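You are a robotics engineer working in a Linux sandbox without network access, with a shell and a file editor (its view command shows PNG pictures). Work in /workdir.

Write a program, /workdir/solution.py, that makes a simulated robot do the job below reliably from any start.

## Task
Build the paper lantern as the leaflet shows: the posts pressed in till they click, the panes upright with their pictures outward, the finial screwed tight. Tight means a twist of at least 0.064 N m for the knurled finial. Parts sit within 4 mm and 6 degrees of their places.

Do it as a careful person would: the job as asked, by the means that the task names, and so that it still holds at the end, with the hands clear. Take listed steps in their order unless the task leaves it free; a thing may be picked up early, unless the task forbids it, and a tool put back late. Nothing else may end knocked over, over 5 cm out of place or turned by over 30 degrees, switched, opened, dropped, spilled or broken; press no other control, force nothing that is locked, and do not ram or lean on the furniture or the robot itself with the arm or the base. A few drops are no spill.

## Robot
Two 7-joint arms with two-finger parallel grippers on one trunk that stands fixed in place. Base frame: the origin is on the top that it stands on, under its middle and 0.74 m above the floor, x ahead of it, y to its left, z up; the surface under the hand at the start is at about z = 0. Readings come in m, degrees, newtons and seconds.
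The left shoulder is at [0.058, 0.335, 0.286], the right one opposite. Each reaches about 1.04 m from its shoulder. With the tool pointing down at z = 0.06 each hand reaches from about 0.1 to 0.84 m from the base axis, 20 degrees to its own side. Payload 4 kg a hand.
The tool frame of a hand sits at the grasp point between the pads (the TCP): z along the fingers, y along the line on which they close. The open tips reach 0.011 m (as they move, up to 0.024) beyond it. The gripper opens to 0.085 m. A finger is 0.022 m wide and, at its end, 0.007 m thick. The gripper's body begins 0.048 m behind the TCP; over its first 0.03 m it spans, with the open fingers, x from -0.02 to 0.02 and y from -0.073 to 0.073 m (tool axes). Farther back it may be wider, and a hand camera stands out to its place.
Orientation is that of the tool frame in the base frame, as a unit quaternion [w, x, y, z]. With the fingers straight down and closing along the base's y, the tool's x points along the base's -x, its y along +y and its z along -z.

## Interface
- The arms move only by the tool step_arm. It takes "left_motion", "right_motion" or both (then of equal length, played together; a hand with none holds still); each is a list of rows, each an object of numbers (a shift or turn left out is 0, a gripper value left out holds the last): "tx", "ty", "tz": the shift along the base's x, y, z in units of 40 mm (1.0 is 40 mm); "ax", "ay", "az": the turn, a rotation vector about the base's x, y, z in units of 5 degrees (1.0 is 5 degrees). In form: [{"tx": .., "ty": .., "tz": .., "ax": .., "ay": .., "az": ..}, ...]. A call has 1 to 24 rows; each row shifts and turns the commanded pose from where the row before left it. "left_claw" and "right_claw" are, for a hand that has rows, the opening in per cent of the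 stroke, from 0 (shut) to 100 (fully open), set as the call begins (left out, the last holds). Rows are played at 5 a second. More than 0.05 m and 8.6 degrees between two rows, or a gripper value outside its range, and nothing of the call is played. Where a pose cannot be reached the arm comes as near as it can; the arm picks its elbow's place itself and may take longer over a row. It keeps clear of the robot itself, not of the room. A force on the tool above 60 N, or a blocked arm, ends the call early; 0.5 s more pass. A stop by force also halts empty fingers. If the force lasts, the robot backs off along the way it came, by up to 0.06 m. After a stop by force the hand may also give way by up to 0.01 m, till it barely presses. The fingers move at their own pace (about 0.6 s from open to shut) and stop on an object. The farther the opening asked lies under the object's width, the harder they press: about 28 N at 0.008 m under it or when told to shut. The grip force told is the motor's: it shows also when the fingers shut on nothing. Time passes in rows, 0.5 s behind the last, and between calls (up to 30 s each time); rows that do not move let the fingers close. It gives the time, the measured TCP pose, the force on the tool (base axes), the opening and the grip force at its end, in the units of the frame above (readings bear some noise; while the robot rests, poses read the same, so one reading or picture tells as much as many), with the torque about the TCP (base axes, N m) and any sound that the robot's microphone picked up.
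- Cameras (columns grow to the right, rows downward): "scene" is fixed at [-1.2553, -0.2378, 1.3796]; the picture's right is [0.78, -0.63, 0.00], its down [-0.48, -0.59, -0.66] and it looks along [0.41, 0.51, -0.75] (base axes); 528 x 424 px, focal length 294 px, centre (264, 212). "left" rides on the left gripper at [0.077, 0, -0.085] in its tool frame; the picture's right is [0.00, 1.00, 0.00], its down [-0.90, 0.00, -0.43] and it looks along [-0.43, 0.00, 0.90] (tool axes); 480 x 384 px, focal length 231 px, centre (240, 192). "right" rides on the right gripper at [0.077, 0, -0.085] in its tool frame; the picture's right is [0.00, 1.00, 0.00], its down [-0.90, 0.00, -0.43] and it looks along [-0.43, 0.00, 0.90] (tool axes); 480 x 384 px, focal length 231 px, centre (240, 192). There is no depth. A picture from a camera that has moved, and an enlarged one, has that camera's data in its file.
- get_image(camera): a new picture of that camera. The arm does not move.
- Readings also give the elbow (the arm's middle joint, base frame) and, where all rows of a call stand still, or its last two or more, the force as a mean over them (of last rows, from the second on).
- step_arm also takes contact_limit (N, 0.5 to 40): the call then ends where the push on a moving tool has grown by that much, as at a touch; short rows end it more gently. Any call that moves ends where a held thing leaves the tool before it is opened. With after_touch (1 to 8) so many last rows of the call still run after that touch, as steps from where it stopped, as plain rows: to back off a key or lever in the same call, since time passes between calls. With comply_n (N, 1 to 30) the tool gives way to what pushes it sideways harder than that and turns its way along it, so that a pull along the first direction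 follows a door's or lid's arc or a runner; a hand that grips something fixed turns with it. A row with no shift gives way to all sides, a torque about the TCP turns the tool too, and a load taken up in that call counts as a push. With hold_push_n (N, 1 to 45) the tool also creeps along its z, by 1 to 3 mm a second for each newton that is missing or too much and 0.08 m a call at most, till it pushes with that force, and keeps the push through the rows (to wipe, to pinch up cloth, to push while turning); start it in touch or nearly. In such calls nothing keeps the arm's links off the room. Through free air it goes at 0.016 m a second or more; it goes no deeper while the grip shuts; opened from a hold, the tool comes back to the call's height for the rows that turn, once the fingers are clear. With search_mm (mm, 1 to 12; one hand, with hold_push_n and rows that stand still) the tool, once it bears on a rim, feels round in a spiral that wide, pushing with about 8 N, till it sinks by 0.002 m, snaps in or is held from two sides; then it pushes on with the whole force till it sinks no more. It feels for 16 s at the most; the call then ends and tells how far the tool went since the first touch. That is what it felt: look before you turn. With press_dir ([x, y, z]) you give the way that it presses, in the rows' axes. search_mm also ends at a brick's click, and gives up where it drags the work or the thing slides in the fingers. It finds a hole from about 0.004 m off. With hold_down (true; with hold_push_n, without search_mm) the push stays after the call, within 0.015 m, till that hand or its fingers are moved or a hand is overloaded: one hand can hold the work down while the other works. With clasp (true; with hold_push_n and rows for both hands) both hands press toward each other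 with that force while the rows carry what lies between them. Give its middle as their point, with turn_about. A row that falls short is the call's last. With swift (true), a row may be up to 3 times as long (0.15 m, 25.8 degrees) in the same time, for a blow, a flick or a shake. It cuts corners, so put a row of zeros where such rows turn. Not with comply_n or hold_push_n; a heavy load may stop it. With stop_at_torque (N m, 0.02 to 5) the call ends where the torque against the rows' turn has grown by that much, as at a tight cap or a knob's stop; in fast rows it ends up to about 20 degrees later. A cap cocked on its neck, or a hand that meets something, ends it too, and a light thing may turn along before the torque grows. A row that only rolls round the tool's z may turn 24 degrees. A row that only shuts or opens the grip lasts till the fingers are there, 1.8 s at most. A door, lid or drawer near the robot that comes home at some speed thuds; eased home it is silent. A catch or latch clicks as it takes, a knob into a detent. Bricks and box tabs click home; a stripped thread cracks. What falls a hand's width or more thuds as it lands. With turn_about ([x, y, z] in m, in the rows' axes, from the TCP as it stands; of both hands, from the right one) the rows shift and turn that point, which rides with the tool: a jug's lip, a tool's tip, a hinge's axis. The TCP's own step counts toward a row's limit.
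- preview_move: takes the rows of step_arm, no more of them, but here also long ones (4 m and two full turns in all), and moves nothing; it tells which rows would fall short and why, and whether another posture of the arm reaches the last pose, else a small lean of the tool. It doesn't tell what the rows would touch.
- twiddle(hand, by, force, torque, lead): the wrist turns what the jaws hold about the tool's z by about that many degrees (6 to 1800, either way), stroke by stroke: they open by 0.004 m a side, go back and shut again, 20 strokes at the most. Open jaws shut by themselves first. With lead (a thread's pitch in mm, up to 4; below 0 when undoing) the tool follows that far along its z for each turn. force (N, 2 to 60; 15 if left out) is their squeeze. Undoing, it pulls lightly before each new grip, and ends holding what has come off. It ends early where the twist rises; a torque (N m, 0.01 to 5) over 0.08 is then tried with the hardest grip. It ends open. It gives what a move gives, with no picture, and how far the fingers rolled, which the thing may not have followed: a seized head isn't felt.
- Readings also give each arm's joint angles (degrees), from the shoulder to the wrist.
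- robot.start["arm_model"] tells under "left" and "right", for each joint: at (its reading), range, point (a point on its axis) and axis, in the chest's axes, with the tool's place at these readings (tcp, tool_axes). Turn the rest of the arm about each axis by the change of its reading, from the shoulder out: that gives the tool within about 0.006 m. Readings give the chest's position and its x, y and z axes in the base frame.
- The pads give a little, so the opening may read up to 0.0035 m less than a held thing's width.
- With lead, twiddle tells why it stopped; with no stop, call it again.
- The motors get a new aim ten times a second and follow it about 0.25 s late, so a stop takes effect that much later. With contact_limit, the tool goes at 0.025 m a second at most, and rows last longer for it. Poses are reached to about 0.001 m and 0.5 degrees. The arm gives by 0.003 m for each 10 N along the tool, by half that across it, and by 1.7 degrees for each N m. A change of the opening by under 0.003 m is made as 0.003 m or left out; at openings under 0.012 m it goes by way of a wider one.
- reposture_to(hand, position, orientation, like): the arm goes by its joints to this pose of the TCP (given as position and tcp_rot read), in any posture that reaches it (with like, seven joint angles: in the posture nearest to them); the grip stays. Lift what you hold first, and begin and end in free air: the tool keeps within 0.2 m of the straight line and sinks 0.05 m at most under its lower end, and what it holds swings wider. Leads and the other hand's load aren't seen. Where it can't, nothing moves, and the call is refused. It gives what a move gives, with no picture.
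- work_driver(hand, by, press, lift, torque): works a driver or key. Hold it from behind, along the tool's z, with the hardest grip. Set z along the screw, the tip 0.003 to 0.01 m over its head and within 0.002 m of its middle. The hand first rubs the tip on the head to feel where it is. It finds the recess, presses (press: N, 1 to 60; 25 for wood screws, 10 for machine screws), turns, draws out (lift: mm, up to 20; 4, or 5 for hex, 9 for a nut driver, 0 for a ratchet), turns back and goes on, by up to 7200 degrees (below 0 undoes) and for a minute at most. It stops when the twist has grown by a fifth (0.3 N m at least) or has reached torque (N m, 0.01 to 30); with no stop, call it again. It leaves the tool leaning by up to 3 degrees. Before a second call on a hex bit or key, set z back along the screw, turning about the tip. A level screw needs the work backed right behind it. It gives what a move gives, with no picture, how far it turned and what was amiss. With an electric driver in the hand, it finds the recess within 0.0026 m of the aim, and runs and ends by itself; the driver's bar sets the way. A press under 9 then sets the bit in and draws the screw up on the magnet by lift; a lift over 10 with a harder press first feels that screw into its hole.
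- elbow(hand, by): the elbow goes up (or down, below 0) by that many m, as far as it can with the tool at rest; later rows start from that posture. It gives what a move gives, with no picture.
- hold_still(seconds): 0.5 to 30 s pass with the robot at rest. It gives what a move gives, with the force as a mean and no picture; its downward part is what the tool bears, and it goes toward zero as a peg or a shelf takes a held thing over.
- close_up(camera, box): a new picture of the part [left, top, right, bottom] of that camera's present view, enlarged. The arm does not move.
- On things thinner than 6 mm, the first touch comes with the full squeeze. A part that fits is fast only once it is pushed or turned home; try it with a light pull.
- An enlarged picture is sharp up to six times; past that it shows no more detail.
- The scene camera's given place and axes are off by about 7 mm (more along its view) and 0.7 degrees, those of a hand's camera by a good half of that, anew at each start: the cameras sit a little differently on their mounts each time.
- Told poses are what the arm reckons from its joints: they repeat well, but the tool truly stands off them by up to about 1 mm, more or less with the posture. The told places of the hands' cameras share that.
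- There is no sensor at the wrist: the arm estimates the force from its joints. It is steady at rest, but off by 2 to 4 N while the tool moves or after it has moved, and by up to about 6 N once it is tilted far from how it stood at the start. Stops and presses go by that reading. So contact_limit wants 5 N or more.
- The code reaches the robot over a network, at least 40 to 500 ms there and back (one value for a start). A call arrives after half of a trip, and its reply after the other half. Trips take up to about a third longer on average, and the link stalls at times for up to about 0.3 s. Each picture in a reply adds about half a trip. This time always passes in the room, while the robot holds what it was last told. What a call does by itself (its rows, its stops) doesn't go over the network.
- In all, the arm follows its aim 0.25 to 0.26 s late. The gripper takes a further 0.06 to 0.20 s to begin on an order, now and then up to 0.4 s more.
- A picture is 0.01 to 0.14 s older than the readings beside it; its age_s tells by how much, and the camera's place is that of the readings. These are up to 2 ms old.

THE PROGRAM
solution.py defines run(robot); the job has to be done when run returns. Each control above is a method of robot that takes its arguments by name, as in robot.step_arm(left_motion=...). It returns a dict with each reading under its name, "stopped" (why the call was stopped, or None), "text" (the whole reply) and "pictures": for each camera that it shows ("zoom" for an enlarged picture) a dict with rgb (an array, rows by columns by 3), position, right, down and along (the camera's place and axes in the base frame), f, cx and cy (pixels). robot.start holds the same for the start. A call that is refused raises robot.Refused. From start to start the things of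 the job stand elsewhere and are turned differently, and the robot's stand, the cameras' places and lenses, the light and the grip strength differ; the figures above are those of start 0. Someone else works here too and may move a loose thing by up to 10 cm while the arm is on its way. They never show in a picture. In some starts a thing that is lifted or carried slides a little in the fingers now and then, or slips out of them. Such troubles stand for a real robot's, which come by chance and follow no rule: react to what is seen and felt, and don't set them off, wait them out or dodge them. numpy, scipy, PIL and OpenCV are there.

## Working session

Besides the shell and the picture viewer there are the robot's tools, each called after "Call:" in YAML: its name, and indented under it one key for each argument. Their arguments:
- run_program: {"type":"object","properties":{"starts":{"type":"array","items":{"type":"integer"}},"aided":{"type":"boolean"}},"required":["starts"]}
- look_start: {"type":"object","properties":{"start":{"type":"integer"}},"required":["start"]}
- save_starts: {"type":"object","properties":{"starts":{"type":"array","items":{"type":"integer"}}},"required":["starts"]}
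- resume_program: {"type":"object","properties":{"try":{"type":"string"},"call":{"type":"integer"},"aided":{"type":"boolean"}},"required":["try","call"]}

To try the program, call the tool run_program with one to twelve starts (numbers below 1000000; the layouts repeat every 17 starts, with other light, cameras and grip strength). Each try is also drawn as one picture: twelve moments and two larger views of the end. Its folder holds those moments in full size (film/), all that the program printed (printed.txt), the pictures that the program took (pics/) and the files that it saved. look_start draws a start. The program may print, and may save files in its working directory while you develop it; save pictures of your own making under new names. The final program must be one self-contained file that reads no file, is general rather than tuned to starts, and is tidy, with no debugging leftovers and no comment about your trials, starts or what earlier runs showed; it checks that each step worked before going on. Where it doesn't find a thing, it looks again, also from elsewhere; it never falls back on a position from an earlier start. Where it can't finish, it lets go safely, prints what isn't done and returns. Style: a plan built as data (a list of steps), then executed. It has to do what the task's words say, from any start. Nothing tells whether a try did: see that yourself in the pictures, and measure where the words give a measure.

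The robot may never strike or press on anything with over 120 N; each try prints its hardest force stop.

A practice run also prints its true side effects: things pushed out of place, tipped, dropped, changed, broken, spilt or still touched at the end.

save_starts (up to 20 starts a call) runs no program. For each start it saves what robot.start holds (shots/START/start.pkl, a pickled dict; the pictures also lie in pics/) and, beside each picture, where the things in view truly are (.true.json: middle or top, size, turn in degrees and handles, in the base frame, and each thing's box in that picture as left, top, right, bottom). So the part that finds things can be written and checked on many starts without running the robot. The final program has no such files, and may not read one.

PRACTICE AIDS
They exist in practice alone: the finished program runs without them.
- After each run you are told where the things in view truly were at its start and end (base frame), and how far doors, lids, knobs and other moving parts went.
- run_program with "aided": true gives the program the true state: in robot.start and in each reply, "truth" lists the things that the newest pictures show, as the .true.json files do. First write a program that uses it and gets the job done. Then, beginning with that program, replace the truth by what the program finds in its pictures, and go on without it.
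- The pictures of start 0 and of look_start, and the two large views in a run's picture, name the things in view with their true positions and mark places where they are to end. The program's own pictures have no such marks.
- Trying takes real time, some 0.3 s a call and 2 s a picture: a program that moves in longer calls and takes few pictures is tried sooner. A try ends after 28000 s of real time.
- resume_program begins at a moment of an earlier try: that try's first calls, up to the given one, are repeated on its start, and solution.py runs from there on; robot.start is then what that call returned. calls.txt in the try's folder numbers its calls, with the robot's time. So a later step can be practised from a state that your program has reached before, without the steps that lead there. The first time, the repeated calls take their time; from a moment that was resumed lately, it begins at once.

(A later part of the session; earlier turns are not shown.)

```bash
cd /workdir && cat src/30_hand.py; cat my/x_drop.py my/x_cfg.py; cat devtail.py
```

```text
# ---------------------------------------------------------------- arms

class Hand(Frame):
    """One arm with its gripper and camera; its frame is the tool's."""

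    def __init__(self, rig, name):
        super().__init__()
        self.rig, self.name = rig, name
        self.side = 1.0 if name == "left" else -1.0
        start = rig.reply
        model = start["arm_model"][name]
        chest = shift(*start["chest position"])
        chest[:3, :3] = np.transpose(start["chest axes"])
        foot, self.shoulder, _, elbow, _, wrist, _ = apply(chest, model["point"])
        self.upper_arm = np.linalg.norm(elbow - self.shoulder)
        self.forearm = np.linalg.norm(wrist - elbow)
        self.length = np.linalg.norm(apply(chest, model["tcp"]) - wrist)
        self.swivel_sense = np.sign(model["axis"][0][2])
        self.roll_sense = np.sign(np.dot(model["axis"][6], model["tool_axes"][2]))
        self.column = fixed("column", [stack([(0, 48), (335, 48)], sides=16)], shift(*foot[:2]))
        self.parked = fixed("arm", [limb(self.shoulder, self.shoulder + 0.4 * UP, 0.05)])
        self.read_pose()
        self.resync()
        self.mount = inverse(self.pose) @ told_camera(start["pictures"][name])
        self.lens = Frame(np.eye(4))
        self.table_tint = self.held = None
        self.missed = []

    def reading(self, key):
        return self.rig.reply[f"{self.name}_{key}"]

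    def read_pose(self):
        w, x, y, z = self.reading("tcp_rot")
        self.pose = shift(*self.reading("position"))
        self.pose[:3, :3] = Rotation.from_quat([x, y, z, w]).as_matrix()

    @property
    def opening(self):
        return float(np.clip(self.reading("grip_width"), 0.0, STROKE))

    @property
    def camera(self):
        """The camera's pose in the tool frame, as calibrated."""
        return self.mount @ self.lens.pose

    def wrist(self, pose):
        return apply(pose, [0, 0, -self.length])

    def posture(self, pose):
        """Reach, wrist bend, last joint's angle and elbow for a tool pose, elbow up."""
        wrist = self.wrist(pose)
        reach = np.linalg.norm(wrist - self.shoulder)
        line = unit(wrist - self.shoulder)
        along = (self.upper_arm ** 2 - self.forearm ** 2 + reach ** 2) / (2 * reach)
        out = math.sqrt(max(self.upper_arm ** 2 - along ** 2, 1e-4))
        elbow = self.shoulder + along * line + out * unit(UP - line[2] * line)
        forearm = unit(wrist - elbow) @ pose[:3, :3]
        roll = -self.roll_sense * azimuth(forearm)
        return reach, angle_between(forearm, UP), roll, elbow

    def strain(self, pose):
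        """0 for a comfortable tool pose; over 1 where the joints do not allow it.

        It grows each time that the arm falls short of a pose like this one.
        """
        reach, bend, roll, elbow = self.posture(pose)
        off_other_shoulder = np.linalg.norm(self.wrist(pose) - self.shoulder * [1, -1, 1])
        strain = max(0.0, (0.32 - reach) / 0.064, (reach - 0.64) / 0.078, (bend - 90) / 24,
                     (35 - bend * self.crook(pose, elbow)) / 23, (abs(roll) - 115) / 55,
                     (0.24 - self.swing(pose)) / 0.1, (0.17 - off_other_shoulder) / 0.03)
        gaps = [gap(pose, goal) for goal in self.missed]
        return strain + 0.25 * sum(distance < 0.08 and angle < 10 for distance, angle in gaps)

    def crook(self, pose, elbow):
        """How much a wrist's bend counts: fully downward, partly sideways and not at all upward."""
        x, y, z = unit(self.wrist(pose) - elbow)
        down, aside = unit(np.array([[x * z, y * z, z * z - 1], [-y, x, 0]]) @ pose[:3, 2])
        return math.hypot(max(down, 0.0), 0.7 * aside)

    def swing(self, pose):
        """The wrist's distance from the shoulder's upright axis; less where it is behind it."""
        ahead, aside = (self.wrist(pose) - self.shoulder)[:2]
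        return math.hypot(max(ahead, 0.0), aside)

    @property
    def flipped(self):
        """Whether the wrist has swung over to its other side."""
        return self.reading("joint angles")[5] < 0

    @property
    def twisted(self):
        """Whether the arm has wound itself far out of its upright plane."""
        joints = self.reading("joint angles")
        return abs(joints[2]) > 60 or abs(joints[4]) > 100 or self.flipped

    def reposture(self, goal):
        """Goes by the joints to a pose, with the arm in its upright plane; tells whether it did."""
        _, bend, roll, elbow = self.posture(goal)
        wrist, upper_arm = self.wrist(goal), elbow - self.shoulder
        like = [self.swivel_sense * azimuth(wrist - self.shoulder), angle_between(upper_arm, UP),
                0.0, angle_between(upper_arm, wrist - elbow), 0.0, bend, roll]
        x, y, z, w = Rotation.from_matrix(goal[:3, :3]).as_quat().tolist()
        for _ in range(6):
            with contextlib.suppress(Trouble):
                self.rig.call("reposture_to", hand=self.name, position=goal[:3, 3].tolist(),
                              orientation=[w, x, y, z], like=[float(angle) for angle in like])
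                self.resync()
                return True
        return False

    def untwist(self, goal):
        """Unwinds the arm on its way to a pose high in the air.

        That is easiest with the upper arm upright, where the shoulder turns under a still hand.
        """
        if self.reposture(goal):
            return
        if gap(self.pose, goal)[0] < 0.03:
            elbow, wrist = self.shoulder + self.upper_arm * UP, self.wrist(goal)
            drawn_in = moved(goal, elbow + self.forearm * unit(wrist - elbow) - wrist)
            self.move(drawn_in)
            if self.reposture(drawn_in):
                self.move(goal)
                return
        raise Trouble(f"the {self.name} arm finds no way to unwind")

    def body(self):
        """The arm and the gripper where they are now."""
        elbow = np.array(self.reading("elbow"))
        wrist, flange = self.wrist(self.pose), apply(self.pose, [0, 0, -0.2])
        arm = [limb(self.shoulder, elbow, 0.05), limb(elbow, wrist, 0.048),
               limb(wrist, flange, 0.046)]
        return [fixed("arm", arm), fixed("gripper", gripper(self.opening), self.pose)]

    def resync(self):
        """Takes the measured pose as the commanded one, after the robot has changed that."""
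        self.aim, self.samples = self.pose, 0

    def settle(self):
        """Refines the idea of the commanded pose from a reading in free air."""
        offset, spin = difference(self.aim, self.pose)
        if np.linalg.norm(offset) > 2.2 * MM or np.linalg.norm(spin) > 1.0:
            self.samples = 0
        self.samples += 1
        gain = max(1.0 / self.samples, 0.2)
        self.aim = moved(self.aim, gain * offset, gain * spin)

    def route(self, goals):
        """Poses along straight legs; one turns the long way round if the last joint needs it."""
        start, roll, poses = self.aim, self.reading("joint angles")[6], []
        for goal in goals:
            offset, _ = difference(start, goal)
            yaw = wrap(azimuth(goal[:3, 1]) - azimuth(start[:3, 1]))
            _, rest = difference(start, moved(goal, spin=(0, 0, -yaw)))
            ways = []
            for swing in (yaw, yaw - math.copysign(360.0, yaw)):
                count = math.ceil(max(np.linalg.norm(offset) / 0.3, 1e-3,
                                      (abs(swing) + np.linalg.norm(rest)) / 45.0))
                leg = [moved(moved(start, offset * k / count, rest * k / count),
                             spin=(0, 0, swing * k / count)) for k in range(1, count + 1)]
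                rolls = np.unwrap([roll] + [self.posture(p)[2] for p in [start] + leg], period=360)
                change = rolls[-1] - rolls[1]
                end = roll + change if self.flipped else rolls[-1]
                excess = max(abs(end) - 178.0, 0.0) if abs(change) > 25 else 0.0
                ways.append((excess, abs(swing), end, leg))
            _, _, roll, leg = min(ways, key=lambda way: way[:2])
            poses += leg
            start = goal
        return poses

    def course(self, start, goals):
        """Closely spaced poses on the route from a start through the goals."""
        poses, dense = self.route([start] + goals)[len(self.route([start])) - 1:], [start]
        for a, b in zip(poses, poses[1:]):
            offset, spin = difference(a, b)
            count = math.ceil(max(np.linalg.norm(offset) / 0.03, np.linalg.norm(spin) / 15, 1))
            dense += [moved(a, offset * k / count, spin * k / count) for k in range(1, count + 1)]
        return dense

    def straightened(self, pose):
        """The tool pointing down: in its place, or nearer to the wrist where that is easier."""
        back = (self.wrist(pose) - pose[:3, 3]) * [1, 1, 0]
        poses = [moved(plumb(pose), share * back) for share in (0, 0.5, 1)]
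        return min(poses, key=lambda choice: max(self.strain(choice), 0.5))

    def detours(self, start, goal):
        """Lists of poses to go by: none, farther out from the shoulder, or pointing down.

        Those that strain the arm come last.
        """
        def strain(via):
            return round(max(0.7, *map(self.strain, self.course(start, via + [goal]))), 1)

        poses = self.course(start, [goal])
        halfway = poses[len(poses) // 2]
        outward = unit((halfway[:3, 3] - self.shoulder) * [1, 1, 0] + [0.03, 0, 0])
        near, far = moved(halfway, 0.1 * outward), moved(halfway, 0.2 * outward)
        first, last = self.straightened(start), self.straightened(goal)
        slanted = max(start[2, 2], goal[2, 2]) > -0.95
        upright = [[first, last], [first, plumb(near), last]] if slanted else []
        return sorted([[], [near], *upright, [far]], key=strain)

    def rows(self, poses, step=None):
        """Rows that lead from the commanded pose through the poses."""
        rows = []
        for start, end in zip([self.aim] + poses, poses):
            offset, spin = difference(start, end)
            count = 1
            if step:
                count = math.ceil(max(np.linalg.norm(offset) / step, 1e-3,
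                                      np.linalg.norm(spin) / min(8.4, 600 * step)))
            values = [*(offset / 0.04 / count), *(spin / 5.0 / count)]
            rows += [dict(zip(("tx", "ty", "tz", "ax", "ay", "az"), map(float, values)))] * count
        return rows

    def can_follow(self, goals):
        """Asks the robot whether the arm gets through the poses from where it is."""
        try:
            rows = self.rows(self.route(goals))
            text = self.rig.robot.preview_move(**{f"{self.name}_motion": rows})["text"]
        except self.rig.robot.Refused:
            return False
        return "fall short" not in text

    def play(self, rows, opening=None, **options):
        """Plays rows, in as many calls as they need, until one is stopped."""
        if opening is not None:
            options[f"{self.name}_claw"] = float(np.clip(100.0 * opening / STROKE, 0.0, 100.0))
        for first in range(0, len(rows), 24):
            options[f"{self.name}_motion"] = rows[first:first + 24]
            reply = self.rig.call("step_arm", **options)
            if reply["stopped"]:
                self.resync()
                break
        if self.held and not self.holds(self.held.grasp):
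            self.resync()
            raise Trouble(f"the {self.held.name} has left the fingers")
        return reply

    def holds(self, grasp):
        least = max(grasp.width - grasp.play, 1 * MM)
        return least < self.opening < grasp.width + 3 * MM and self.reading("grasp_force") > 2.5

    def move(self, *goals, step=LONG_STEP, opening=None):
        """Moves through free air."""
        self.follow(self.route(goals), step, opening)

    def follow(self, poses, step, opening):
        """Goes straight from pose to pose, and checks that the last one is reached."""
        for way in (poses, poses[-1:]):
            stopped = self.play(self.rows(way, step) + [STILL], opening)["stopped"]
            distance, angle = gap(poses[-1], self.pose)
            if not stopped and distance < 5 * MM and angle < 3:
                self.aim = poses[-1]
                self.settle()
                return
            self.resync()
            if stopped:
                self.rig.bumps += "left the tool" not in str(stopped)
                raise Trouble(f"the {self.name} hand was {stopped}")
            if distance > 0.03 or angle > 10:
                break
        self.fall_short(poses[-1])

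    def sweep(self, way, opening=None):
        """Moves a long way in stages, and lifts the elbow whenever it sinks toward the table."""
        poses = self.route(way)
        for first in range(0, len(poses), 2):
            self.follow(poses[first:first + 2], LONG_STEP, opening)
            height, top = self.reading("elbow")[2], self.posture(self.pose)[3][2]
            if height < min(0.52, top - 0.04) and not self.flipped:
                with contextlib.suppress(Trouble):
                    self.rig.call("elbow", hand=self.name, by=float(top - height))
                self.resync()

    def fall_short(self, goal):
        self.resync()
        self.missed.append(goal)
        raise Trouble(f"the {self.name} hand does not get to where it should")

    def home_in(self, goal, point, tolerance):
        """Corrects the tool's place until a point of the tool frame is where the goal puts it."""
        for _ in range(4):
            miss = apply(goal, point) - apply(self.pose, point)
            if np.linalg.norm(miss * [1, 1, 0.5]) < tolerance:
                break
            if np.linalg.norm(miss) > 0.01:
                self.fall_short(goal)
            self.play(self.rows([moved(self.aim, 0.8 * miss)]) + [STILL])
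        self.aim, self.samples = goal, 0

    def feel(self, *goals, step=3 * MM, force=6.0):
        """Moves slowly until the last goal or a touch; tells whether it touched."""
        touched = bool(self.play(self.rows(list(goals), step), contact_limit=force)["stopped"])
        if not touched:
            self.aim = goals[-1]
        return touched

    def press(self, force, rows=(STILL,) * 4, **options):
        """Pushes straight down with a force, in newtons, for as long as the rows last."""
        self.play(list(rows), hold_push_n=force, press_dir=[0.0, 0.0, -1.0], **options)
        self.resync()

    def set_opening(self, opening):
        self.play([STILL] * 4, opening)

    def look(self, points=None, margin=1.15):
        """A picture: the whole one, or the enlarged part that holds the points."""
        box = None if points is None else self.frame_box(points, margin)
        if box is None:
            picture = self.rig.robot.get_image(camera=self.name)["pictures"][self.name]
        else:
            picture = self.rig.robot.close_up(camera=self.name, box=box)["pictures"]["zoom"]
        self.pose = told_camera(picture) @ inverse(self.mount)
        view = View(picture, self.lens, self.rig.body(), self.table_tint)
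        self.table_tint = view.table_tint
        return view

    def frame_box(self, points, margin):
        """The part of the picture that holds the points; None where that is all of it."""
        whole = self.rig.robot.start["pictures"][self.name]
        size = np.array(whole["rgb"].shape[1::-1], float)
        local = apply(inverse(self.pose @ self.camera), points)
        flat = local[:, :2] / np.maximum(local[:, 2:], 0.02)
        pixels = flat * whole["f"] + [whole["cx"], whole["cy"]]
        low, high = np.clip(pixels.min(0), 0, size), np.clip(pixels.max(0), 0, size)
        width = 10 * math.ceil(max(margin * ((high - low) / size).max(), 1 / 6) * size[0] / 10)
        if width >= size[0]:
            return None
        extent = size * width / size[0]
        corner = np.round(np.clip((low + high - extent) / 2, 0, size - extent))
        return [round(v) for v in (*corner, *(corner + extent))]

    def viewpoint(self, target, distance, heading, lean):
        """The tool pose from which the camera sees the target in its middle."""
        axes = pointing_down(heading, lean)
        return shift(*(target - apply(axes @ self.camera, [0, 0, distance]))) @ axes


class Rig:
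    """The robot with its latest readings."""

    def __init__(self, robot):
        self.robot, self.reply = robot, robot.start
        self.hands = [Hand(self, "left"), Hand(self, "right")]
        self.stand = [make_mast()] + [hand.column for hand in self.hands]
        self.clicked, self.bumps = False, 0

    def call(self, tool, **arguments):
        try:
            self.reply = getattr(self.robot, tool)(**arguments)
        except self.robot.Refused as refusal:
            raise Trouble(f"{tool} was refused: {refusal}") from refusal
        for hand in self.hands:
            hand.read_pose()
        heard = " ".join(line for line in self.reply["text"].splitlines() if "heard" in line)
        self.clicked |= "snap" in heard or "click" in heard
        return self.reply

    def other(self, hand):
        return self.hands[hand is self.hands[0]]

    def body(self):
        return self.stand + [thing for hand in self.hands for thing in hand.body()]



# ---- practice harness: opens the claw in mid carry, to exercise the recovery code
_rng=[None]; _todo=[None]
_lu=Job.line_up
def _line_up(self,hand,place,entry):
    if _rng[0] is None:
        _rng[0]=np.random.default_rng(int(self.rig.robot.start['pictures']['scene']['rgb'].sum())+_SEED)
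        r=_rng[0]; panes=list(self.panes.values())
        _todo[0]=[self.posts[i] for i in r.permutation(4)[:_DROPS.get('post',0)]]+[panes[i] for i in r.permutation(4)[:_DROPS.get('pane',0)]]
        _todo[0]+=[p for p in(self.tea_light,self.roof,self.finial) if r.random()<_DROPS.get(p.name,0)]
    if hand.held in _todo[0]:
        _todo[0].remove(hand.held); hand.drop_at=_rng[0].random()
    return _lu(self,hand,place,entry)
Job.line_up=_line_up
_pl=Hand.play
def _play(self,rows,opening=None,**o):
    share=getattr(self,'drop_at',None)
    if share is None or not self.held: return _pl(self,rows,opening,**o)
    self.drop_at=None; n=int(share*len(rows))
    if n: _pl(self,rows[:n])
    _p('   DROP',self.held.name,_ps(self.held.world),'share %.2f'%share)
    self.rig.call('step_arm',**{self.name+'_motion':(rows[n:n+1]+[STILL]*2),self.name+'_claw':min(100,100*(self.held.grasp.width+.014)/STROKE)})
    return _pl(self,[STILL]*4,0.0)
Hand.play=_play

_SEED=7; _DROPS={'pane':1,'tea light':.4,'roof':.4,'finial':.5}


# ================= development logging (not part of the final program)
import pickle as _pk, os as _os, time as _time, traceback as _tb
_LOG=open('log.txt','w'); _J=[None]; _N=[0]; _TR={}
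def _p(*a): print(*a,file=_LOG,flush=True)
def _ps(T): return '(%.1f %.1f %.1f|y%.1f t%.1f)'%(*(T[:3,3]*1000),azimuth(T[:3,0]),angle_between(T[:3,2],UP))
def _t(): return 't%.0f'%_J[0].rig.reply['time'] if _J[0] else ''
class _Proxy:
    def __init__(s,r): s._r=r; s.start=r.start; s.Refused=r.Refused; s.n=0
    def __getattr__(s,k):
        f=getattr(s._r,k)
        def g(**a):
            s.n+=1
            r=f(**a)
            for t in r.get('truth') or []: _TR.setdefault(t['name'],{})[s.n]=_TR.get(t['name'],{}).get(s.n,[])+[t]
            if k=='preview_move':
                if 'fall short' in r['text']: _p('      #%d preview:'%s.n,r['text'].replace('\n',' ').replace(' (1 is at the shoulder)','').replace('hand would fall short','')[:110])
            elif k not in('get_image','close_up'):
                h='left' if 'left_motion' in a or a.get('hand')=='left' else 'right'
                extra=' | '.join(l for l in r['text'].split('\n') if not l.startswith(('left','right','chest','truth','time')))
                opt={k_:(round(v,1) if isinstance(v,float) else v) for k_,v in a.items() if 'motion' not in k_ and k_!='press_dir'}
                _p('      #%d t%.1f %s %s n%d %s P%s F%s w%.1f/%.0f J%s %s'%(s.n,r['time'],k[:4],h[0],len(a.get(h+'_motion',[])),opt or '',np.round(np.array(r[h+'_position'])*1000,1).tolist(),r[h+'_wrist_force'],r[h+'_grip_width']*1000,r[h+'_grasp_force'],','.join('%.0f'%v for v in r[h+'_joint angles']),extra[:420]))
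            return r
        return g
def _draw(view,things,others):
    im=view.rgb[...,::-1].astype(np.uint8).copy()
    for t in things:
        o=Outline(view,t,[u for u in dict.fromkeys([*things,*others]) if u is not t],3*MM)
        if o.count:
            for p,w in zip(o.pixels,o.match(.4*MM)[1]):
                x,y=np.rint(p).astype(int); im[y:y+2,x:x+2]=(0,255,0) if w>.2 else (255,0,255)
    return cv2.rotate(im,cv2.ROTATE_180)
def _plain(f): return None if f is None else f.world
_fit=fit
def fit(views,things,unknowns,others=(),reach=6*MM,slack=.8*MM):
    _N[0]+=1; t0=_time.process_time()
    _os.makedirs('fits',exist_ok=True)
    sup=_fit(views,things,unknowns,others,reach,slack)
    _p('   fit%03d %s'%(_N[0],_t()),' '.join('%s %.2f %s'%(t.name,sup[t],_ps(t.world) if i==0 else '') for i,t in enumerate(things)),'|',' '.join('%s%s'%(getattr(u.frame,'name',type(u.frame).__name__)[:5],(u.value*u.spread).round(1).tolist()) for u in unknowns if u.spread.max()>.45).replace(', ',',').replace('-0.0','0').replace('0.0','0'),'cpu%.1f'%(_time.process_time()-t0))
    try: cv2.imwrite('fits/%03d.jpg'%_N[0],np.hstack([_draw(v,things,others) for v in views[:4]]),[1,92])
    except Exception as e: _p('draw failed',e)
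    return sup
_ms=Job.measure
def _measure(self,hand,views):
    global fit
    keep=fit; rec=[]
    def quiet(*a,**k):
        r=_fit(*a,**k); rec.append('%.2f'%r.get(hand.held,0)); return r
    fit=quiet
    try: r=_ms(self,hand,views)
    finally: fit=keep
    _N[0]+=1; part=hand.held; marks=self.anchor()[1]; o,sp=difference(inverse(part.grasp.pose),part.pose)
    _p('   meas%03d %s'%(_N[0],_t()),part.name,'%.2f'%r,_ps(part.world),'/'.join(rec),'inhand',(o*1000).round(1).tolist(),sp.round(1).tolist(),'base',_ps(self.base.pose),'views',len(views))
    cv2.imwrite('fits/%03d.jpg'%_N[0],np.hstack([_draw(v,[part,*marks],self.known()) for v in views[:4]]),[1,92])
    return r
Job.measure=_measure
_td=Workplace.track_down
def _track(self,part,views,centre,radius,*a):
    global fit
    keep=fit; fit=_fit; t0=_time.process_time()
    try: r=_td(self,part,views,centre,radius,*a)
    finally: fit=keep
    _N[0]+=1; ok=part.pose is not None
    _p('   track%03d %s'%(_N[0],_t()),part.name,'%.2f'%r,ok and _ps(part.world),ok and (part.middle*1000).round(),'r%.2f views %d call %d cpu%.1f'%(radius,len(views),self.rig.robot.n,_time.process_time()-t0),'true',[(t['centre'],t.get('tilt')) for k,h in _TR.items() if part.name.split()[-1] in k and part.name.split()[0] in k and 'rack' not in k and h for t in h[max(h)] if t.get('tilt',0)>5])
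    cv2.imwrite('fits/%03d.jpg'%_N[0],np.hstack([_draw(v,[part]*ok,self.known()) for v in views[:4]]),[1,92])
    return r
Workplace.track_down=_track
def _noted(name):
    f=getattr(Job,name)
    def g(self,x,*a):
        _p('  >',name,getattr(x,'name',''),_t()); r=f(self,x,*a)
        if name=='read_picture': _p('   snow doubtful',x.doubtful,_ps(x.world))
        return r
    setattr(Job,name,g)
for _n in('drag_clear','hand_round','present','regroove','stand_aside','lay_aside','fish_out','leave_for_last','put_away','read_picture'): _noted(_n)
_search=search
def search(views,thing,rest,centre,radius,others):
    r=_search(views,thing,rest,centre,radius,others); _p('   search',thing.name,_ps(r[0]),'%.2f'%r[1]); return r
_carry=carry_out
def carry_out(job,name,action,*a):
    _J[0]=job; _p('STEP',name,_t(),'call',job.rig.robot.n)
    st={}
    for i,t in enumerate([job.base,job.leaflet,job.post_rack,job.pane_rack,*job.parts]):
        st[i]=(t.pose,None if t.carrier is None else t.carrier.name)
    _pk.dump(dict(things=st,hands=[(h.lens.pose,h.table_tint,h.mount) for h in job.rig.hands],start={k:v for k,v in job.rig.robot.start.items() if k=='arm_model'},call=job.rig.robot.n),open('state_%02d.pkl'%([s[0] for s in _PLAN]+['letting go']).index(name),'wb'))
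    return _carry(job,name,action,*a)
_PLAN=list(PLAN)
_cg=Job.grasp_plans
def _choose(self,part,grasps,places):
    t0=_time.process_time()
    for r in _cg(self,part,grasps,places):
        g=r[1].pose
        _p('   grasp',part.name,r[0].name,'pick',_ps(part.world@g),'strain %.2f'%r[0].strain(part.world@g),'place',_ps(r[2]@g),'strain %.2f'%r[0].strain(r[2]@g),'cpu%.1f'%(_time.process_time()-t0)); yield r
Job.grasp_plans=_choose
_hi=Hand.home_in
def _home(self,goal,point,tol):
    m0=apply(goal,point)-apply(self.pose,point); _hi(self,goal,point,tol)
    _p('   home_in',(m0*1000).round(1),'->',((apply(goal,point)-apply(self.pose,point))*1000).round(1),'ang %.2f'%gap(goal,self.pose)[1])
Hand.home_in=_home
_ch=Terrain.chart
def _chart(self,views,things):
    _ch(self,views,things)
    im=np.dstack([self.bare*160,self.clutter*200+self.bare*90,np.minimum(self.height*800,255)]).astype(np.uint8)
    for t in things+_J[0].rig.stand: im[t.distance(self.grid+.012*UP)<0]=255
    cv2.imwrite('terrain.png',cv2.resize(im.transpose(1,0,2)[::-1,::-1],None,fx=2,fy=2,interpolation=0))
Terrain.chart=_chart
_ti=Trouble.__init__
def _tinit(self,*a): Exception.__init__(self,*a); _p('   TROUBLE',_t(),*a)
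Trouble.__init__=_tinit
_run=run
def run(robot):
    try: _run(_Proxy(robot))
    finally:
        _p('END',_t()); _pk.dump(_TR,open('truth.pkl','wb'))
```

```bash
cd /workdir && cat o_feas.py | head -60; cat o_fin.py | head -40; grep -n "DROP\|TROUBLE\|track\|  > \|grasp star" runs/074_start361/log.txt | sed -n 1,90p | cut -c1-220
```

```text
# offline: which parts have a grasp plan in which layout
import glob,pickle,sys,numpy as np,json
exec(''.join(open(f).read() for f in sorted(glob.glob('src/*.py'))))
def truth(s):
    T={}
    def add(t):
        k=(t['name'],)
        for u in T.get(t['name'],[]):
            if np.linalg.norm(np.subtract(u['centre'],t['centre']))<.01: return
        T.setdefault(t['name'],[]).append(t)
    for d in glob.glob('shots/*'):
        if int(d.split('/')[1])%17==s:
            for f in glob.glob(d+'/pics/*.true.json'):
                for t in json.load(open(f))['things']: add(t)
    for f in glob.glob('runs/*_start*/truth.pkl'):
        if int(f.split('start')[1].split('/')[0])%17==s:
            for name,h in pickle.load(open(f,'rb')).items():
                if h and min(h)<30 and (name not in T or 'post'in name):
                    for n in h:
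                        if n<30:
                            for t in h[n]: add(t)
    return T
class Fake:
    class Refused(Exception): pass
    def __init__(s,start): s.start=start
def job_for(s):
    job=Job(Fake(pickle.load(open('shots/%d/start.pkl'%s,'rb')))); T=truth(s)
    def P(t,off=0): return shift(*t['centre'][:2])@turn(z=t['yaw']+off)
    job.base.pose=P(T['lantern base'][0],90)
    job.leaflet.pose=P(min(T['leaflet'],key=lambda t:abs(t['centre'][1])),90)
    for name,thing,off in(('pane rack',job.pane_rack,90),('post rack',job.post_rack,0),('lantern roof',job.roof,0),('battery tea light',job.tea_light,0)):
        if name in T: thing.pose=P(T[name][0],off)
    for parts,rack,slots in job.racks():
        if rack.pose is None:
            ts=[t for k in T for t in T[k] if (k.endswith(' pane') if rack is job.pane_rack else k=='grooved post')]
            if len(ts)==4: rack.pose=shift(*np.mean([t['centre'][:2] for t in ts],0))@turn(z=ts[0]['yaw']+(90 if rack is job.pane_rack else 0))
            else: print('no',rack.name); continue
        for p,sl in zip(parts,slots): p.pose,p.carrier=sl,rack
    return job,T
if __name__=='__main__':
  for s in map(int,sys.argv[1:] or range(17)):
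    job,T=job_for(s); out=[]
    def best(part,place,turns):
        r=next(job.grasp_plans(part,part.grasps,[job.base.world@place@turn(z=a) for a in turns]),None); r=r and (r[0],r[1].pose,r[2])
        return '----' if r is None else '%s%02d%s'%(r[0].name[0],angle_between((part.world@r[1])[:3,2],-UP),'^' if max(r[0].strain(part.world@r[1]),r[0].strain(r[2]@r[1]))>.75 else ' ')
    for i,p in enumerate(job.posts):
        if p.pose is not None: out.append(best(p,SOCKETS[i],SQUARE)); p.pose,p.carrier=SOCKETS[i],job.base
    print(s,'posts',*out,'tea',job.tea_light.pose is not None and best(job.tea_light,TEA_LIGHT_PLACE,ROUND),'roof',best(job.roof,ROOF_PLACE,SQUARE))
    for p in job.panes.values():
        if p.pose is None: continue
        slot=p.pose; row=[]
        for a in(0,180):
            p.pose=slot@turn(z=a); row+=[best(p,pl,(0,)) for pl in PANE_PLACES.values()]
        print('    ',(p.world[:2,3]*1000).round(),*row)
from o_lost import *
def terrain_from(job,name):
    im=cv2.imread('runs/%s/terrain.png'%name)[::2,::2][::-1,::-1].transpose(1,0,2).astype(int)
    T=job.terrain; white=(im==255).all(axis=2)
    T.bare=(im[...,0]==160); T.height=np.where(white,0,im[...,2]/800.); T.clutter=(im[...,1]>=200)&~white; T.beyond=T.height>0.07
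if __name__=='__main__':
    job=job_at('027_start209',4); terrain_from(job,'027_start209'); f=job.finial
    print(np.round(job.free_spots(f),2).tolist())
    f.pose=shift(.3988,.5243,.0118)@turn(z=119.9)@turn(y=90)
    print(ps(f.pose), f.middle)
    for hand in job.rig.hands[:1]:
        for g in f.grasps:
            p=g.on(f); u=job.unease(hand,p)
            if u<math.inf and abs(p[2,1])<.1:
                t=job.taking_price(hand,f,g)
                if angle_between(p[:3,2],-UP)>25: print(ps(p),'cam z %.2f'%p[2,0],g.price,'%.2f'%u,t,np.round([clearance(p,g.open_width,[o])[0]*1000 for o in (job.terrain,f)],1))
    for p in job.lying_places(f): print(ps(p))
97:  > stand_aside finial t144
98:   TROUBLE t144 no hand can take the finial where it is
99:  > lay_aside finial t144
123:  > stand_aside finial t181
321:  > read_picture house pane t484
323:  > read_picture moon pane t484
325:  > read_picture tree pane t484
327:  > read_picture star pane t484
342:   TROUBLE t501 the house pane has left the fingers
349:  > read_picture moon pane t510
351:  > read_picture tree pane t510
353:  > read_picture star pane t510
358:   track065 t519 house pane 0.87 (258.8 181.4 27.3|y-167.5 t102.3) [310. 185.  16.] r0.22 views 2 call 365 cpu1.6 true [([0.315, 0.186, 0.014], 104)]
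364:   track066 t531 house pane 0.90 (264.4 182.3 25.2|y-174.7 t104.0) [315. 186.  13.] r0.11 views 3 call 376 cpu2.7 true [([0.315, 0.186, 0.014], 104)]
365:  > read_picture house pane t531
367:   TROUBLE t531 no hand can take the house pane where it is
368:  > regroove house pane t531
369:   TROUBLE t531 no hand can take the house pane where it is
370:  > hand_round house pane t531
382:  > present left t548
424:  > read_picture house pane t626
460:  > read_picture moon pane t689
492:  > read_picture tree pane t735
495:   grasp star pane right pick (243.2 296.0 105.4|y95.2 t176.5) strain 0.18 place (255.4 0.9 127.4|y89.9 t179.9) strain 0.00 cpu0.6
507:   DROP star pane (254.4 44.2 161.4|y1.0 t0.2) share 0.83
510:   TROUBLE t760 the star pane has left the fingers
528:   TROUBLE t794 the star pane is not seen in its place
542:   track094 t822 star pane 0.95 (256.2 -47.9 185.7|y0.1 t125.9) [255.  -6. 155.] r0.22 views 2 call 579 cpu1.6 true [([0.256, -0.006, 0.156], 54)]
549:   track095 t839 star pane 0.98 (256.3 -47.9 186.6|y0.6 t126.0) [256.  -6. 156.] r0.11 views 3 call 591 cpu2.6 true [([0.256, -0.006, 0.156], 54)]
550:  > read_picture star pane t839
552:   TROUBLE t839 no hand can take the star pane where it is
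553:  > regroove star pane t839
554:   TROUBLE t839 no hand can take the star pane where it is
555:  > hand_round star pane t839
556:   grasp star pane left pick (256.2 -35.2 188.0|y-89.3 t173.9) strain 0.00 place (256.2 -35.2 288.0|y-89.3 t173.9) strain 0.00 cpu0.8
568:  > present left t861
576:  > read_picture star pane t872
578:   TROUBLE t872 no hand can take the star pane where it is
579:  > regroove star pane t872
580:   TROUBLE t872 no hand can take the star pane where it is
581:  > hand_round star pane t872
582:   TROUBLE t872 no hand can take the star pane where it is
583:  > put_away left t872
590:   TROUBLE t888 no hand gets at the star pane
592:   grasp star pane left pick (380.0 520.0 100.0|y120.0 t180.0) strain 0.00 place (254.3 0.9 125.8|y-90.3 t180.0) strain 0.00 cpu0.5
604:   track104 t910 star pane 0.23 (510.7 655.8 4.8|y32.6 t90.8) [525. 606.   4.] r0.22 views 2 call 645 cpu1.8 true [([0.331, 0.491, 0.001], 90)]
612:   track105 t930 star pane 0.34 (484.3 327.5 3.2|y-13.8 t90.1) [489. 380.   3.] r0.22 views 4 call 656 cpu3.0 true [([0.331, 0.491, 0.001], 90)]
630:   track106 t971 star pane 0.98 (375.9 516.5 -0.6|y-152.7 t89.7) [330. 491.  -0.] r0.11 views 3 call 686 cpu2.7 true [([0.331, 0.491, 0.001], 90)]
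631:  > read_picture star pane t971
633:   TROUBLE t971 no hand can take the star pane where it is
634:  > regroove star pane t971
635:   TROUBLE t971 no hand can take the star pane where it is
636:  > hand_round star pane t971
637:   TROUBLE t971 no hand can take the star pane where it is
638:  > drag_clear star pane t971
639:   TROUBLE t971 the star pane cannot be slid clear
640:   TROUBLE t971 no hand gets at the star pane
651:   track109 t994 star pane 0.21 (475.3 412.4 1.9|y-140.4 t89.6) [482. 361.   2.] r0.22 views 2 call 705 cpu1.6 true [([0.331, 0.491, 0.001], 90)]
656:   track110 t1008 star pane 0.20 (488.8 385.2 3.8|y33.1 t90.8) [485. 333.   3.] r0.22 views 4 call 713 cpu2.7 true [([0.331, 0.491, 0.001], 90)]
674:   track111 t1051 star pane 0.98 (376.0 516.3 -0.5|y-151.6 t89.7) [331. 490.  -0.] r0.11 views 3 call 743 cpu2.4 true [([0.331, 0.491, 0.001], 90)]
675:  > read_picture star pane t1051
677:   TROUBLE t1051 no hand can take the star pane where it is
678:  > regroove star pane t1051
679:   TROUBLE t1051 no hand can take the star pane where it is
680:  > hand_round star pane t1051
681:   TROUBLE t1051 no hand can take the star pane where it is
682:  > drag_clear star pane t1051
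683:   TROUBLE t1051 the star pane cannot be slid clear
684:   TROUBLE t1051 no hand gets at the star pane
695:   track114 t1073 star pane 0.27 (475.0 414.2 4.4|y69.6 t90.8) [482. 362.   4.] r0.22 views 2 call 762 cpu1.5 true [([0.331, 0.491, 0.001], 90)]
700:   track115 t1086 star pane 0.23 (489.7 375.8 3.2|y17.6 t90.8) [485. 324.   2.] r0.22 views 4 call 770 cpu2.4 true [([0.331, 0.491, 0.001], 90)]
719:   track116 t1131 star pane 0.98 (375.8 516.3 -0.4|y-132.9 t89.9) [330. 490.  -0.] r0.11 views 3 call 801 cpu2.6 true [([0.331, 0.491, 0.001], 90)]
720:  > read_picture star pane t1131
722:   TROUBLE t1131 no hand can take the star pane where it is
723:  > regroove star pane t1131
724:   TROUBLE t1131 no hand can take the star pane where it is
725:  > hand_round star pane t1131
726:   TROUBLE t1131 no hand can take the star pane where it is
727:  > drag_clear star pane t1131
728:   TROUBLE t1131 the star pane cannot be slid clear
729:   TROUBLE t1131 no hand gets at the star pane
740:   track119 t1153 star pane 0.23 (489.8 310.1 2.2|y35.7 t89.2) [482. 362.   3.] r0.22 views 2 call 820 cpu1.4 true [([0.331, 0.491, 0.001], 90)]
745:   track120 t1166 star pane 0.23 (489.5 376.4 4.3|y45.4 t91.5) [485. 324.   3.] r0.22 views 4 call 828 cpu2.4 true [([0.331, 0.491, 0.001], 90)]
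763:   track121 t1208 star pane 0.98 (376.2 516.2 -0.1|y-169.8 t89.8) [331. 490.   0.] r0.11 views 3 call 858 cpu2.5 true [([0.331, 0.491, 0.001], 90)]
764:  > read_picture star pane t1208
766:   TROUBLE t1208 no hand can take the star pane where it is
767:  > regroove star pane t1208
768:   TROUBLE t1208 no hand can take the star pane where it is
769:  > hand_round star pane t1208
770:   grasp star pane left pick (342.9 497.3 12.7|y29.6 t179.8) strain 0.88 place (342.9 497.3 112.7|y29.6 t179.8) strain 0.00 cpu0.1
```

```bash
cd /workdir && grep -n "DROP\|TROUBLE\|track\|  > \|grasp star" runs/074_start364/log.txt | cut -c1-220 | head -70; echo; grep -n "DROP\|TROUBLE\|track\|  > " runs/074_start358/log.txt | cut -c1-220 | head -40
```

```text
91:   track022 t135 finial 0.00 (422.0 -235.6 55.5|y-21.5 t92.3) [ 416. -250.   55.] r0.06 views 3 call 85 cpu2.3 true [([0.173, -0.003, 0.012], 90)]
95:   track023 t146 finial 0.30 (309.3 -292.7 36.4|y60.6 t108.7) [ 310. -308.   31.] r0.22 views 2 call 92 cpu1.5 true [([0.173, -0.003, 0.012], 90)]
100:   track024 t159 finial 0.36 (317.4 -281.4 11.7|y-76.7 t9.3) [ 317. -279.   27.] r0.22 views 4 call 100 cpu2.2 true [([0.173, -0.003, 0.012], 90)]
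125:  > stand_aside finial t198
126:   TROUBLE t198 no hand can take the finial where it is
127:  > lay_aside finial t198
144:   TROUBLE t238 the finial has left the fingers
152:   track030 t259 finial 0.80 (198.6 17.7 -0.8|y93.9 t1.3) [199.  18.  15.] r0.22 views 2 call 158 cpu1.6 true []
326:  > read_picture house pane t532
328:  > read_picture moon pane t532
330:  > read_picture tree pane t532
332:  > read_picture star pane t532
346:   DROP house pane (341.9 218.3 165.9|y31.1 t0.0) share 0.33
349:   TROUBLE t552 the house pane has left the fingers
356:  > read_picture house pane t562
358:  > read_picture moon pane t562
360:  > read_picture tree pane t562
362:  > read_picture star pane t562
367:   track063 t570 house pane 0.95 (271.4 170.5 78.6|y35.3 t123.1) [309. 193.  50.] r0.22 views 2 call 384 cpu1.7 true [([0.309, 0.193, 0.05], 57)]
373:   track064 t584 house pane 0.97 (346.3 215.1 20.1|y-147.1 t56.6) [309. 193.  49.] r0.11 views 3 call 395 cpu2.8 true [([0.309, 0.193, 0.05], 57)]
374:  > read_picture house pane t584
376:   TROUBLE t584 no hand can take the house pane where it is
377:  > regroove house pane t584
378:   TROUBLE t584 no hand can take the house pane where it is
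379:  > hand_round house pane t584
391:  > present left t602
400:  > read_picture house pane t616
402:  > present left t616
441:  > read_picture house pane t688
473:  > read_picture moon pane t740
502:  > read_picture tree pane t785
505:   grasp star pane left pick (279.3 313.7 104.7|y-58.5 t164.5) strain 0.33 place (255.0 -3.5 127.4|y-90.0 t164.8) strain 0.00 cpu1.0
518:  > read_picture star pane t810
520:   grasp star pane right pick (265.8 310.2 105.3|y123.2 t173.3) strain 0.28 place (255.0 -0.9 127.7|y90.0 t179.7) strain 0.00 cpu1.0
542:   TROUBLE t844 the star pane has left the fingers
554:   track095 t868 star pane 0.30 (301.9 -615.4 37.4|y-60.5 t90.2) [ 347. -590.   37.] r0.22 views 2 call 594 cpu1.6 true [([0.374, -0.612, 0.003], 89)]
558:   track096 t879 star pane 0.31 (382.1 -601.8 103.3|y77.7 t176.0) [ 379. -600.   51.] r0.22 views 4 call 601 cpu2.4 true [([0.374, -0.612, 0.003], 89)]
575:   track097 t921 star pane 0.11 (484.9 362.0 4.2|y27.3 t90.8) [487. 310.   3.] r0.11 views 3 call 630 cpu3.2 true [([0.374, -0.612, 0.003], 89)]
582:   track098 t942 star pane 0.12 (482.9 328.0 0.7|y111.9 t88.1) [488. 380.   2.] r0.11 views 3 call 641 cpu3.0 true [([0.374, -0.612, 0.003], 89)]
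587:   track099 t954 star pane 0.32 (374.4 -600.2 101.8|y-91.0 t176.5) [ 374. -597.   50.] r0.26 views 2 call 650 cpu1.6 true [([0.374, -0.612, 0.003], 89)]
591:   track100 t964 star pane 0.00 False False r0.26 views 2 call 657 cpu1.2 true [([0.374, -0.612, 0.003], 89)]
596:   track101 t976 star pane 0.30 (556.1 300.3 6.7|y-44.3 t91.3) [504. 296.   5.] r0.26 views 2 call 666 cpu1.5 true [([0.374, -0.612, 0.003], 89)]
600:   track102 t985 star pane 0.30 (547.8 369.8 -1.5|y108.0 t86.6) [498. 384.   2.] r0.26 views 2 call 673 cpu1.6 true [([0.374, -0.612, 0.003], 89)]
601:   TROUBLE t985 the star pane is nowhere to be seen
613:   track105 t1014 star pane 0.37 (369.7 -597.6 99.9|y-60.6 t168.7) [ 365. -589.   49.] r0.22 views 2 call 693 cpu1.6 true [([0.374, -0.612, 0.003], 89)]
617:   track106 t1025 star pane 0.39 (362.3 -592.2 100.7|y-60.5 t174.0) [ 360. -587.   49.] r0.22 views 4 call 700 cpu2.7 true [([0.374, -0.612, 0.003], 89)]
635:   track107 t1070 star pane 0.12 (477.6 433.0 2.7|y-155.6 t89.0) [481. 381.   4.] r0.11 views 3 call 730 cpu2.8 true [([0.374, -0.612, 0.003], 89)]
643:   track108 t1091 star pane 0.11 (483.6 362.8 1.2|y-60.8 t89.2) [486. 311.   2.] r0.11 views 3 call 742 cpu2.7 true [([0.374, -0.612, 0.003], 89)]
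648:   track109 t1104 star pane 0.26 (441.5 -591.6 43.8|y88.2 t91.0) [ 389. -590.   43.] r0.26 views 2 call 751 cpu1.5 true [([0.374, -0.612, 0.003], 89)]
652:   track110 t1113 star pane 0.00 False False r0.26 views 2 call 758 cpu1.1 true [([0.374, -0.612, 0.003], 89)]
659:   track111 t1130 star pane 0.27 (546.6 299.8 4.7|y-128.3 t87.8) [495. 295.   7.] r0.26 views 2 call 769 cpu1.7 true [([0.374, -0.612, 0.003], 89)]
663:   track112 t1139 star pane 0.23 (538.8 346.6 1.1|y52.4 t90.0) [495. 374.   1.] r0.26 views 2 call 776 cpu1.5 true [([0.374, -0.612, 0.003], 89)]
664:   TROUBLE t1139 the star pane is nowhere to be seen
675:   track115 t1161 star pane 0.39 (373.1 -605.6 97.0|y-61.1 t163.7) [ 365. -593.   47.] r0.22 views 2 call 795 cpu1.6 true [([0.374, -0.612, 0.003], 89)]
681:   track116 t1177 star pane 0.48 (368.6 -600.3 101.2|y-60.7 t167.7) [ 363. -591.   50.] r0.22 views 4 call 804 cpu2.4 true [([0.374, -0.612, 0.003], 89)]
697:   track117 t1210 star pane 0.42 (438.7 -578.1 7.9|y143.4 t92.3) [ 393. -604.    6.] r0.11 views 3 call 826 cpu2.6 true [([0.374, -0.612, 0.003], 89)]
698:   track118 t1210 star pane 0.51 (360.9 -612.0 98.5|y-57.7 t163.0) [ 358. -597.   49.] r0.22 views 4 call 826 cpu2.1 true [([0.374, -0.612, 0.003], 89)]
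707:   track119 t1238 star pane 0.38 (439.2 -578.9 5.3|y-40.5 t91.2) [ 394. -605.    4.] r0.11 views 3 call 840 cpu2.6 true [([0.374, -0.612, 0.003], 89)]
725:   track120 t1284 star pane 0.11 (551.9 295.1 3.1|y-44.9 t91.1) [500. 291.   2.] r0.11 views 3 call 870 cpu2.9 true [([0.374, -0.612, 0.003], 89)]
733:   track121 t1304 star pane 0.02 (511.0 285.8 1.3|y148.3 t89.1) [493. 335.   2.] r0.11 views 3 call 882 cpu2.8 true [([0.374, -0.612, 0.003], 89)]
738:   track122 t1316 star pane 0.32 (306.7 -612.6 41.5|y-60.6 t91.0) [ 352. -587.   41.] r0.26 views 2 call 891 cpu1.7 true [([0.374, -0.612, 0.003], 89)]
742:   track123 t1326 star pane 0.00 False False r0.26 views 2 call 898 cpu1.2 true [([0.374, -0.612, 0.003], 89)]
749:   track124 t1343 star pane 0.25 (546.8 302.4 1.2|y-169.3 t87.4) [495. 297.   4.] r0.26 views 2 call 909 cpu1.5 true [([0.374, -0.612, 0.003], 89)]
753:   track125 t1353 star pane 0.29 (548.2 369.2 -1.7|y130.8 t87.1) [498. 384.   1.] r0.26 views 2 call 916 cpu1.5 true [([0.374, -0.612, 0.003], 89)]
754:   TROUBLE t1353 the star pane is nowhere to be seen
765:   track128 t1374 star pane 0.45 (378.6 -604.3 95.8|y-61.9 t162.1) [ 367. -593.   46.] r0.22 views 2 call 935 cpu1.5 true [([0.374, -0.612, 0.003], 89)]
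777:   track129 t1404 star pane 0.23 (378.8 -573.9 102.2|y80.8 t164.4) [ 377. -588.   52.] r0.11 views 3 call 952 cpu2.6 true [([0.374, -0.612, 0.003], 89)]
778:   track130 t1404 star pane 0.00 (232.8 -567.5 2.2|y-61.9 t89.1) [ 285. -568.    3.] r0.22 views 2 call 952 cpu1.3 true [([0.374, -0.612, 0.003], 89)]
782:   track131 t1417 star pane 0.42 (377.7 -603.0 97.5|y-62.6 t163.3) [ 367. -592.   47.] r0.22 views 4 call 959 cpu2.3 true [([0.374, -0.612, 0.003], 89)]
789:   track132 t1438 star pane 0.85 (397.4 -659.7 2.3|y-68.2 t91.1) [ 373. -614.    1.] r0.11 views 3 call 971 cpu2.5 true [([0.374, -0.612, 0.003], 89)]

90:  > stand_aside finial t129
91:   TROUBLE t129 no hand can take the finial where it is
92:  > lay_aside finial t129
118:  > stand_aside finial t169
206:   TROUBLE t318 the post does not find its socket
300:   DROP tea light (258.9 -163.9 128.0|y0.0 t0.2) share 0.72
303:   TROUBLE t462 the tea light has left the fingers
311:   track056 t479 tea light 0.58 (317.6 -172.2 4.9|y-20.1 t8.1) [ 317. -170.   24.] r0.22 views 2 call 318 cpu1.8 true [([0.312, -0.173, 0.014], 133)]
324:   track060 t497 tea light 0.99 (323.2 -167.0 26.5|y-41.8 t133.6) [ 311. -173.   13.] r0.07 views 3 call 330 cpu3.6 true [([0.312, -0.173, 0.014], 133)]
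325:   TROUBLE t497 no hand can take the tea light where it is
326:  > stand_aside tea light t497
327:   TROUBLE t497 no hand can take the tea light where it is
328:  > lay_aside tea light t497
361:   TROUBLE t557 no hand can take the tea light where it is
362:  > stand_aside tea light t557
403:   track072 t633 tea light 0.83 (503.8 -281.1 0.0|y95.7 t2.7) [ 505. -281.   19.] r0.22 views 2 call 409 cpu2.0 true []
447:  > read_picture house pane t696
449:  > read_picture moon pane t696
451:  > read_picture tree pane t696
453:  > read_picture star pane t696
485:  > read_picture house pane t748
516:  > read_picture moon pane t796
545:  > read_picture tree pane t838
561:   DROP star pane (270.8 405.9 122.2|y-0.0 t0.3) share 0.36
564:   TROUBLE t859 the star pane has left the fingers
574:  > read_picture star pane t876
610:  > read_picture star pane t936
627:   DROP roof (347.0 -10.7 164.0|y3.8 t0.2) share 0.61
630:   TROUBLE t962 the roof has left the fingers
634:   track110 t969 roof 0.69 (296.0 -117.3 54.0|y-104.7 t153.6) [ 295. -105.   29.] r0.22 views 2 call 653 cpu2.5 true [([0.302, -0.106, 0.026], 154)]
645:   track111 t994 roof 0.93 (303.7 -118.5 52.5|y-11.3 t153.5) [ 303. -106.   27.] r0.13 views 3 call 669 cpu4.0 true [([0.302, -0.106, 0.026], 154)]
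646:   TROUBLE t994 no hand can take the roof where it is
647:  > stand_aside roof t994
648:   TROUBLE t994 no hand can take the roof where it is
649:  > drag_clear roof t994
666:   track112 t1039 roof 0.96 (339.2 -102.4 48.4|y-110.7 t142.6) [323. -96.  26.] r0.22 views 2 call 693 cpu2.4 true [([0.323, -0.096, 0.025], 143)]
675:   track114 t1058 roof 0.98 (339.1 -102.1 48.8|y-110.8 t142.6) [323. -96.  26.] r0.13 views 3 call 705 cpu3.7 true [([0.323, -0.096, 0.025], 143)]
676:   TROUBLE t1058 no hand can take the roof where it is
677:  > stand_aside roof t1058
678:   TROUBLE t1058 no hand can take the roof where it is
```

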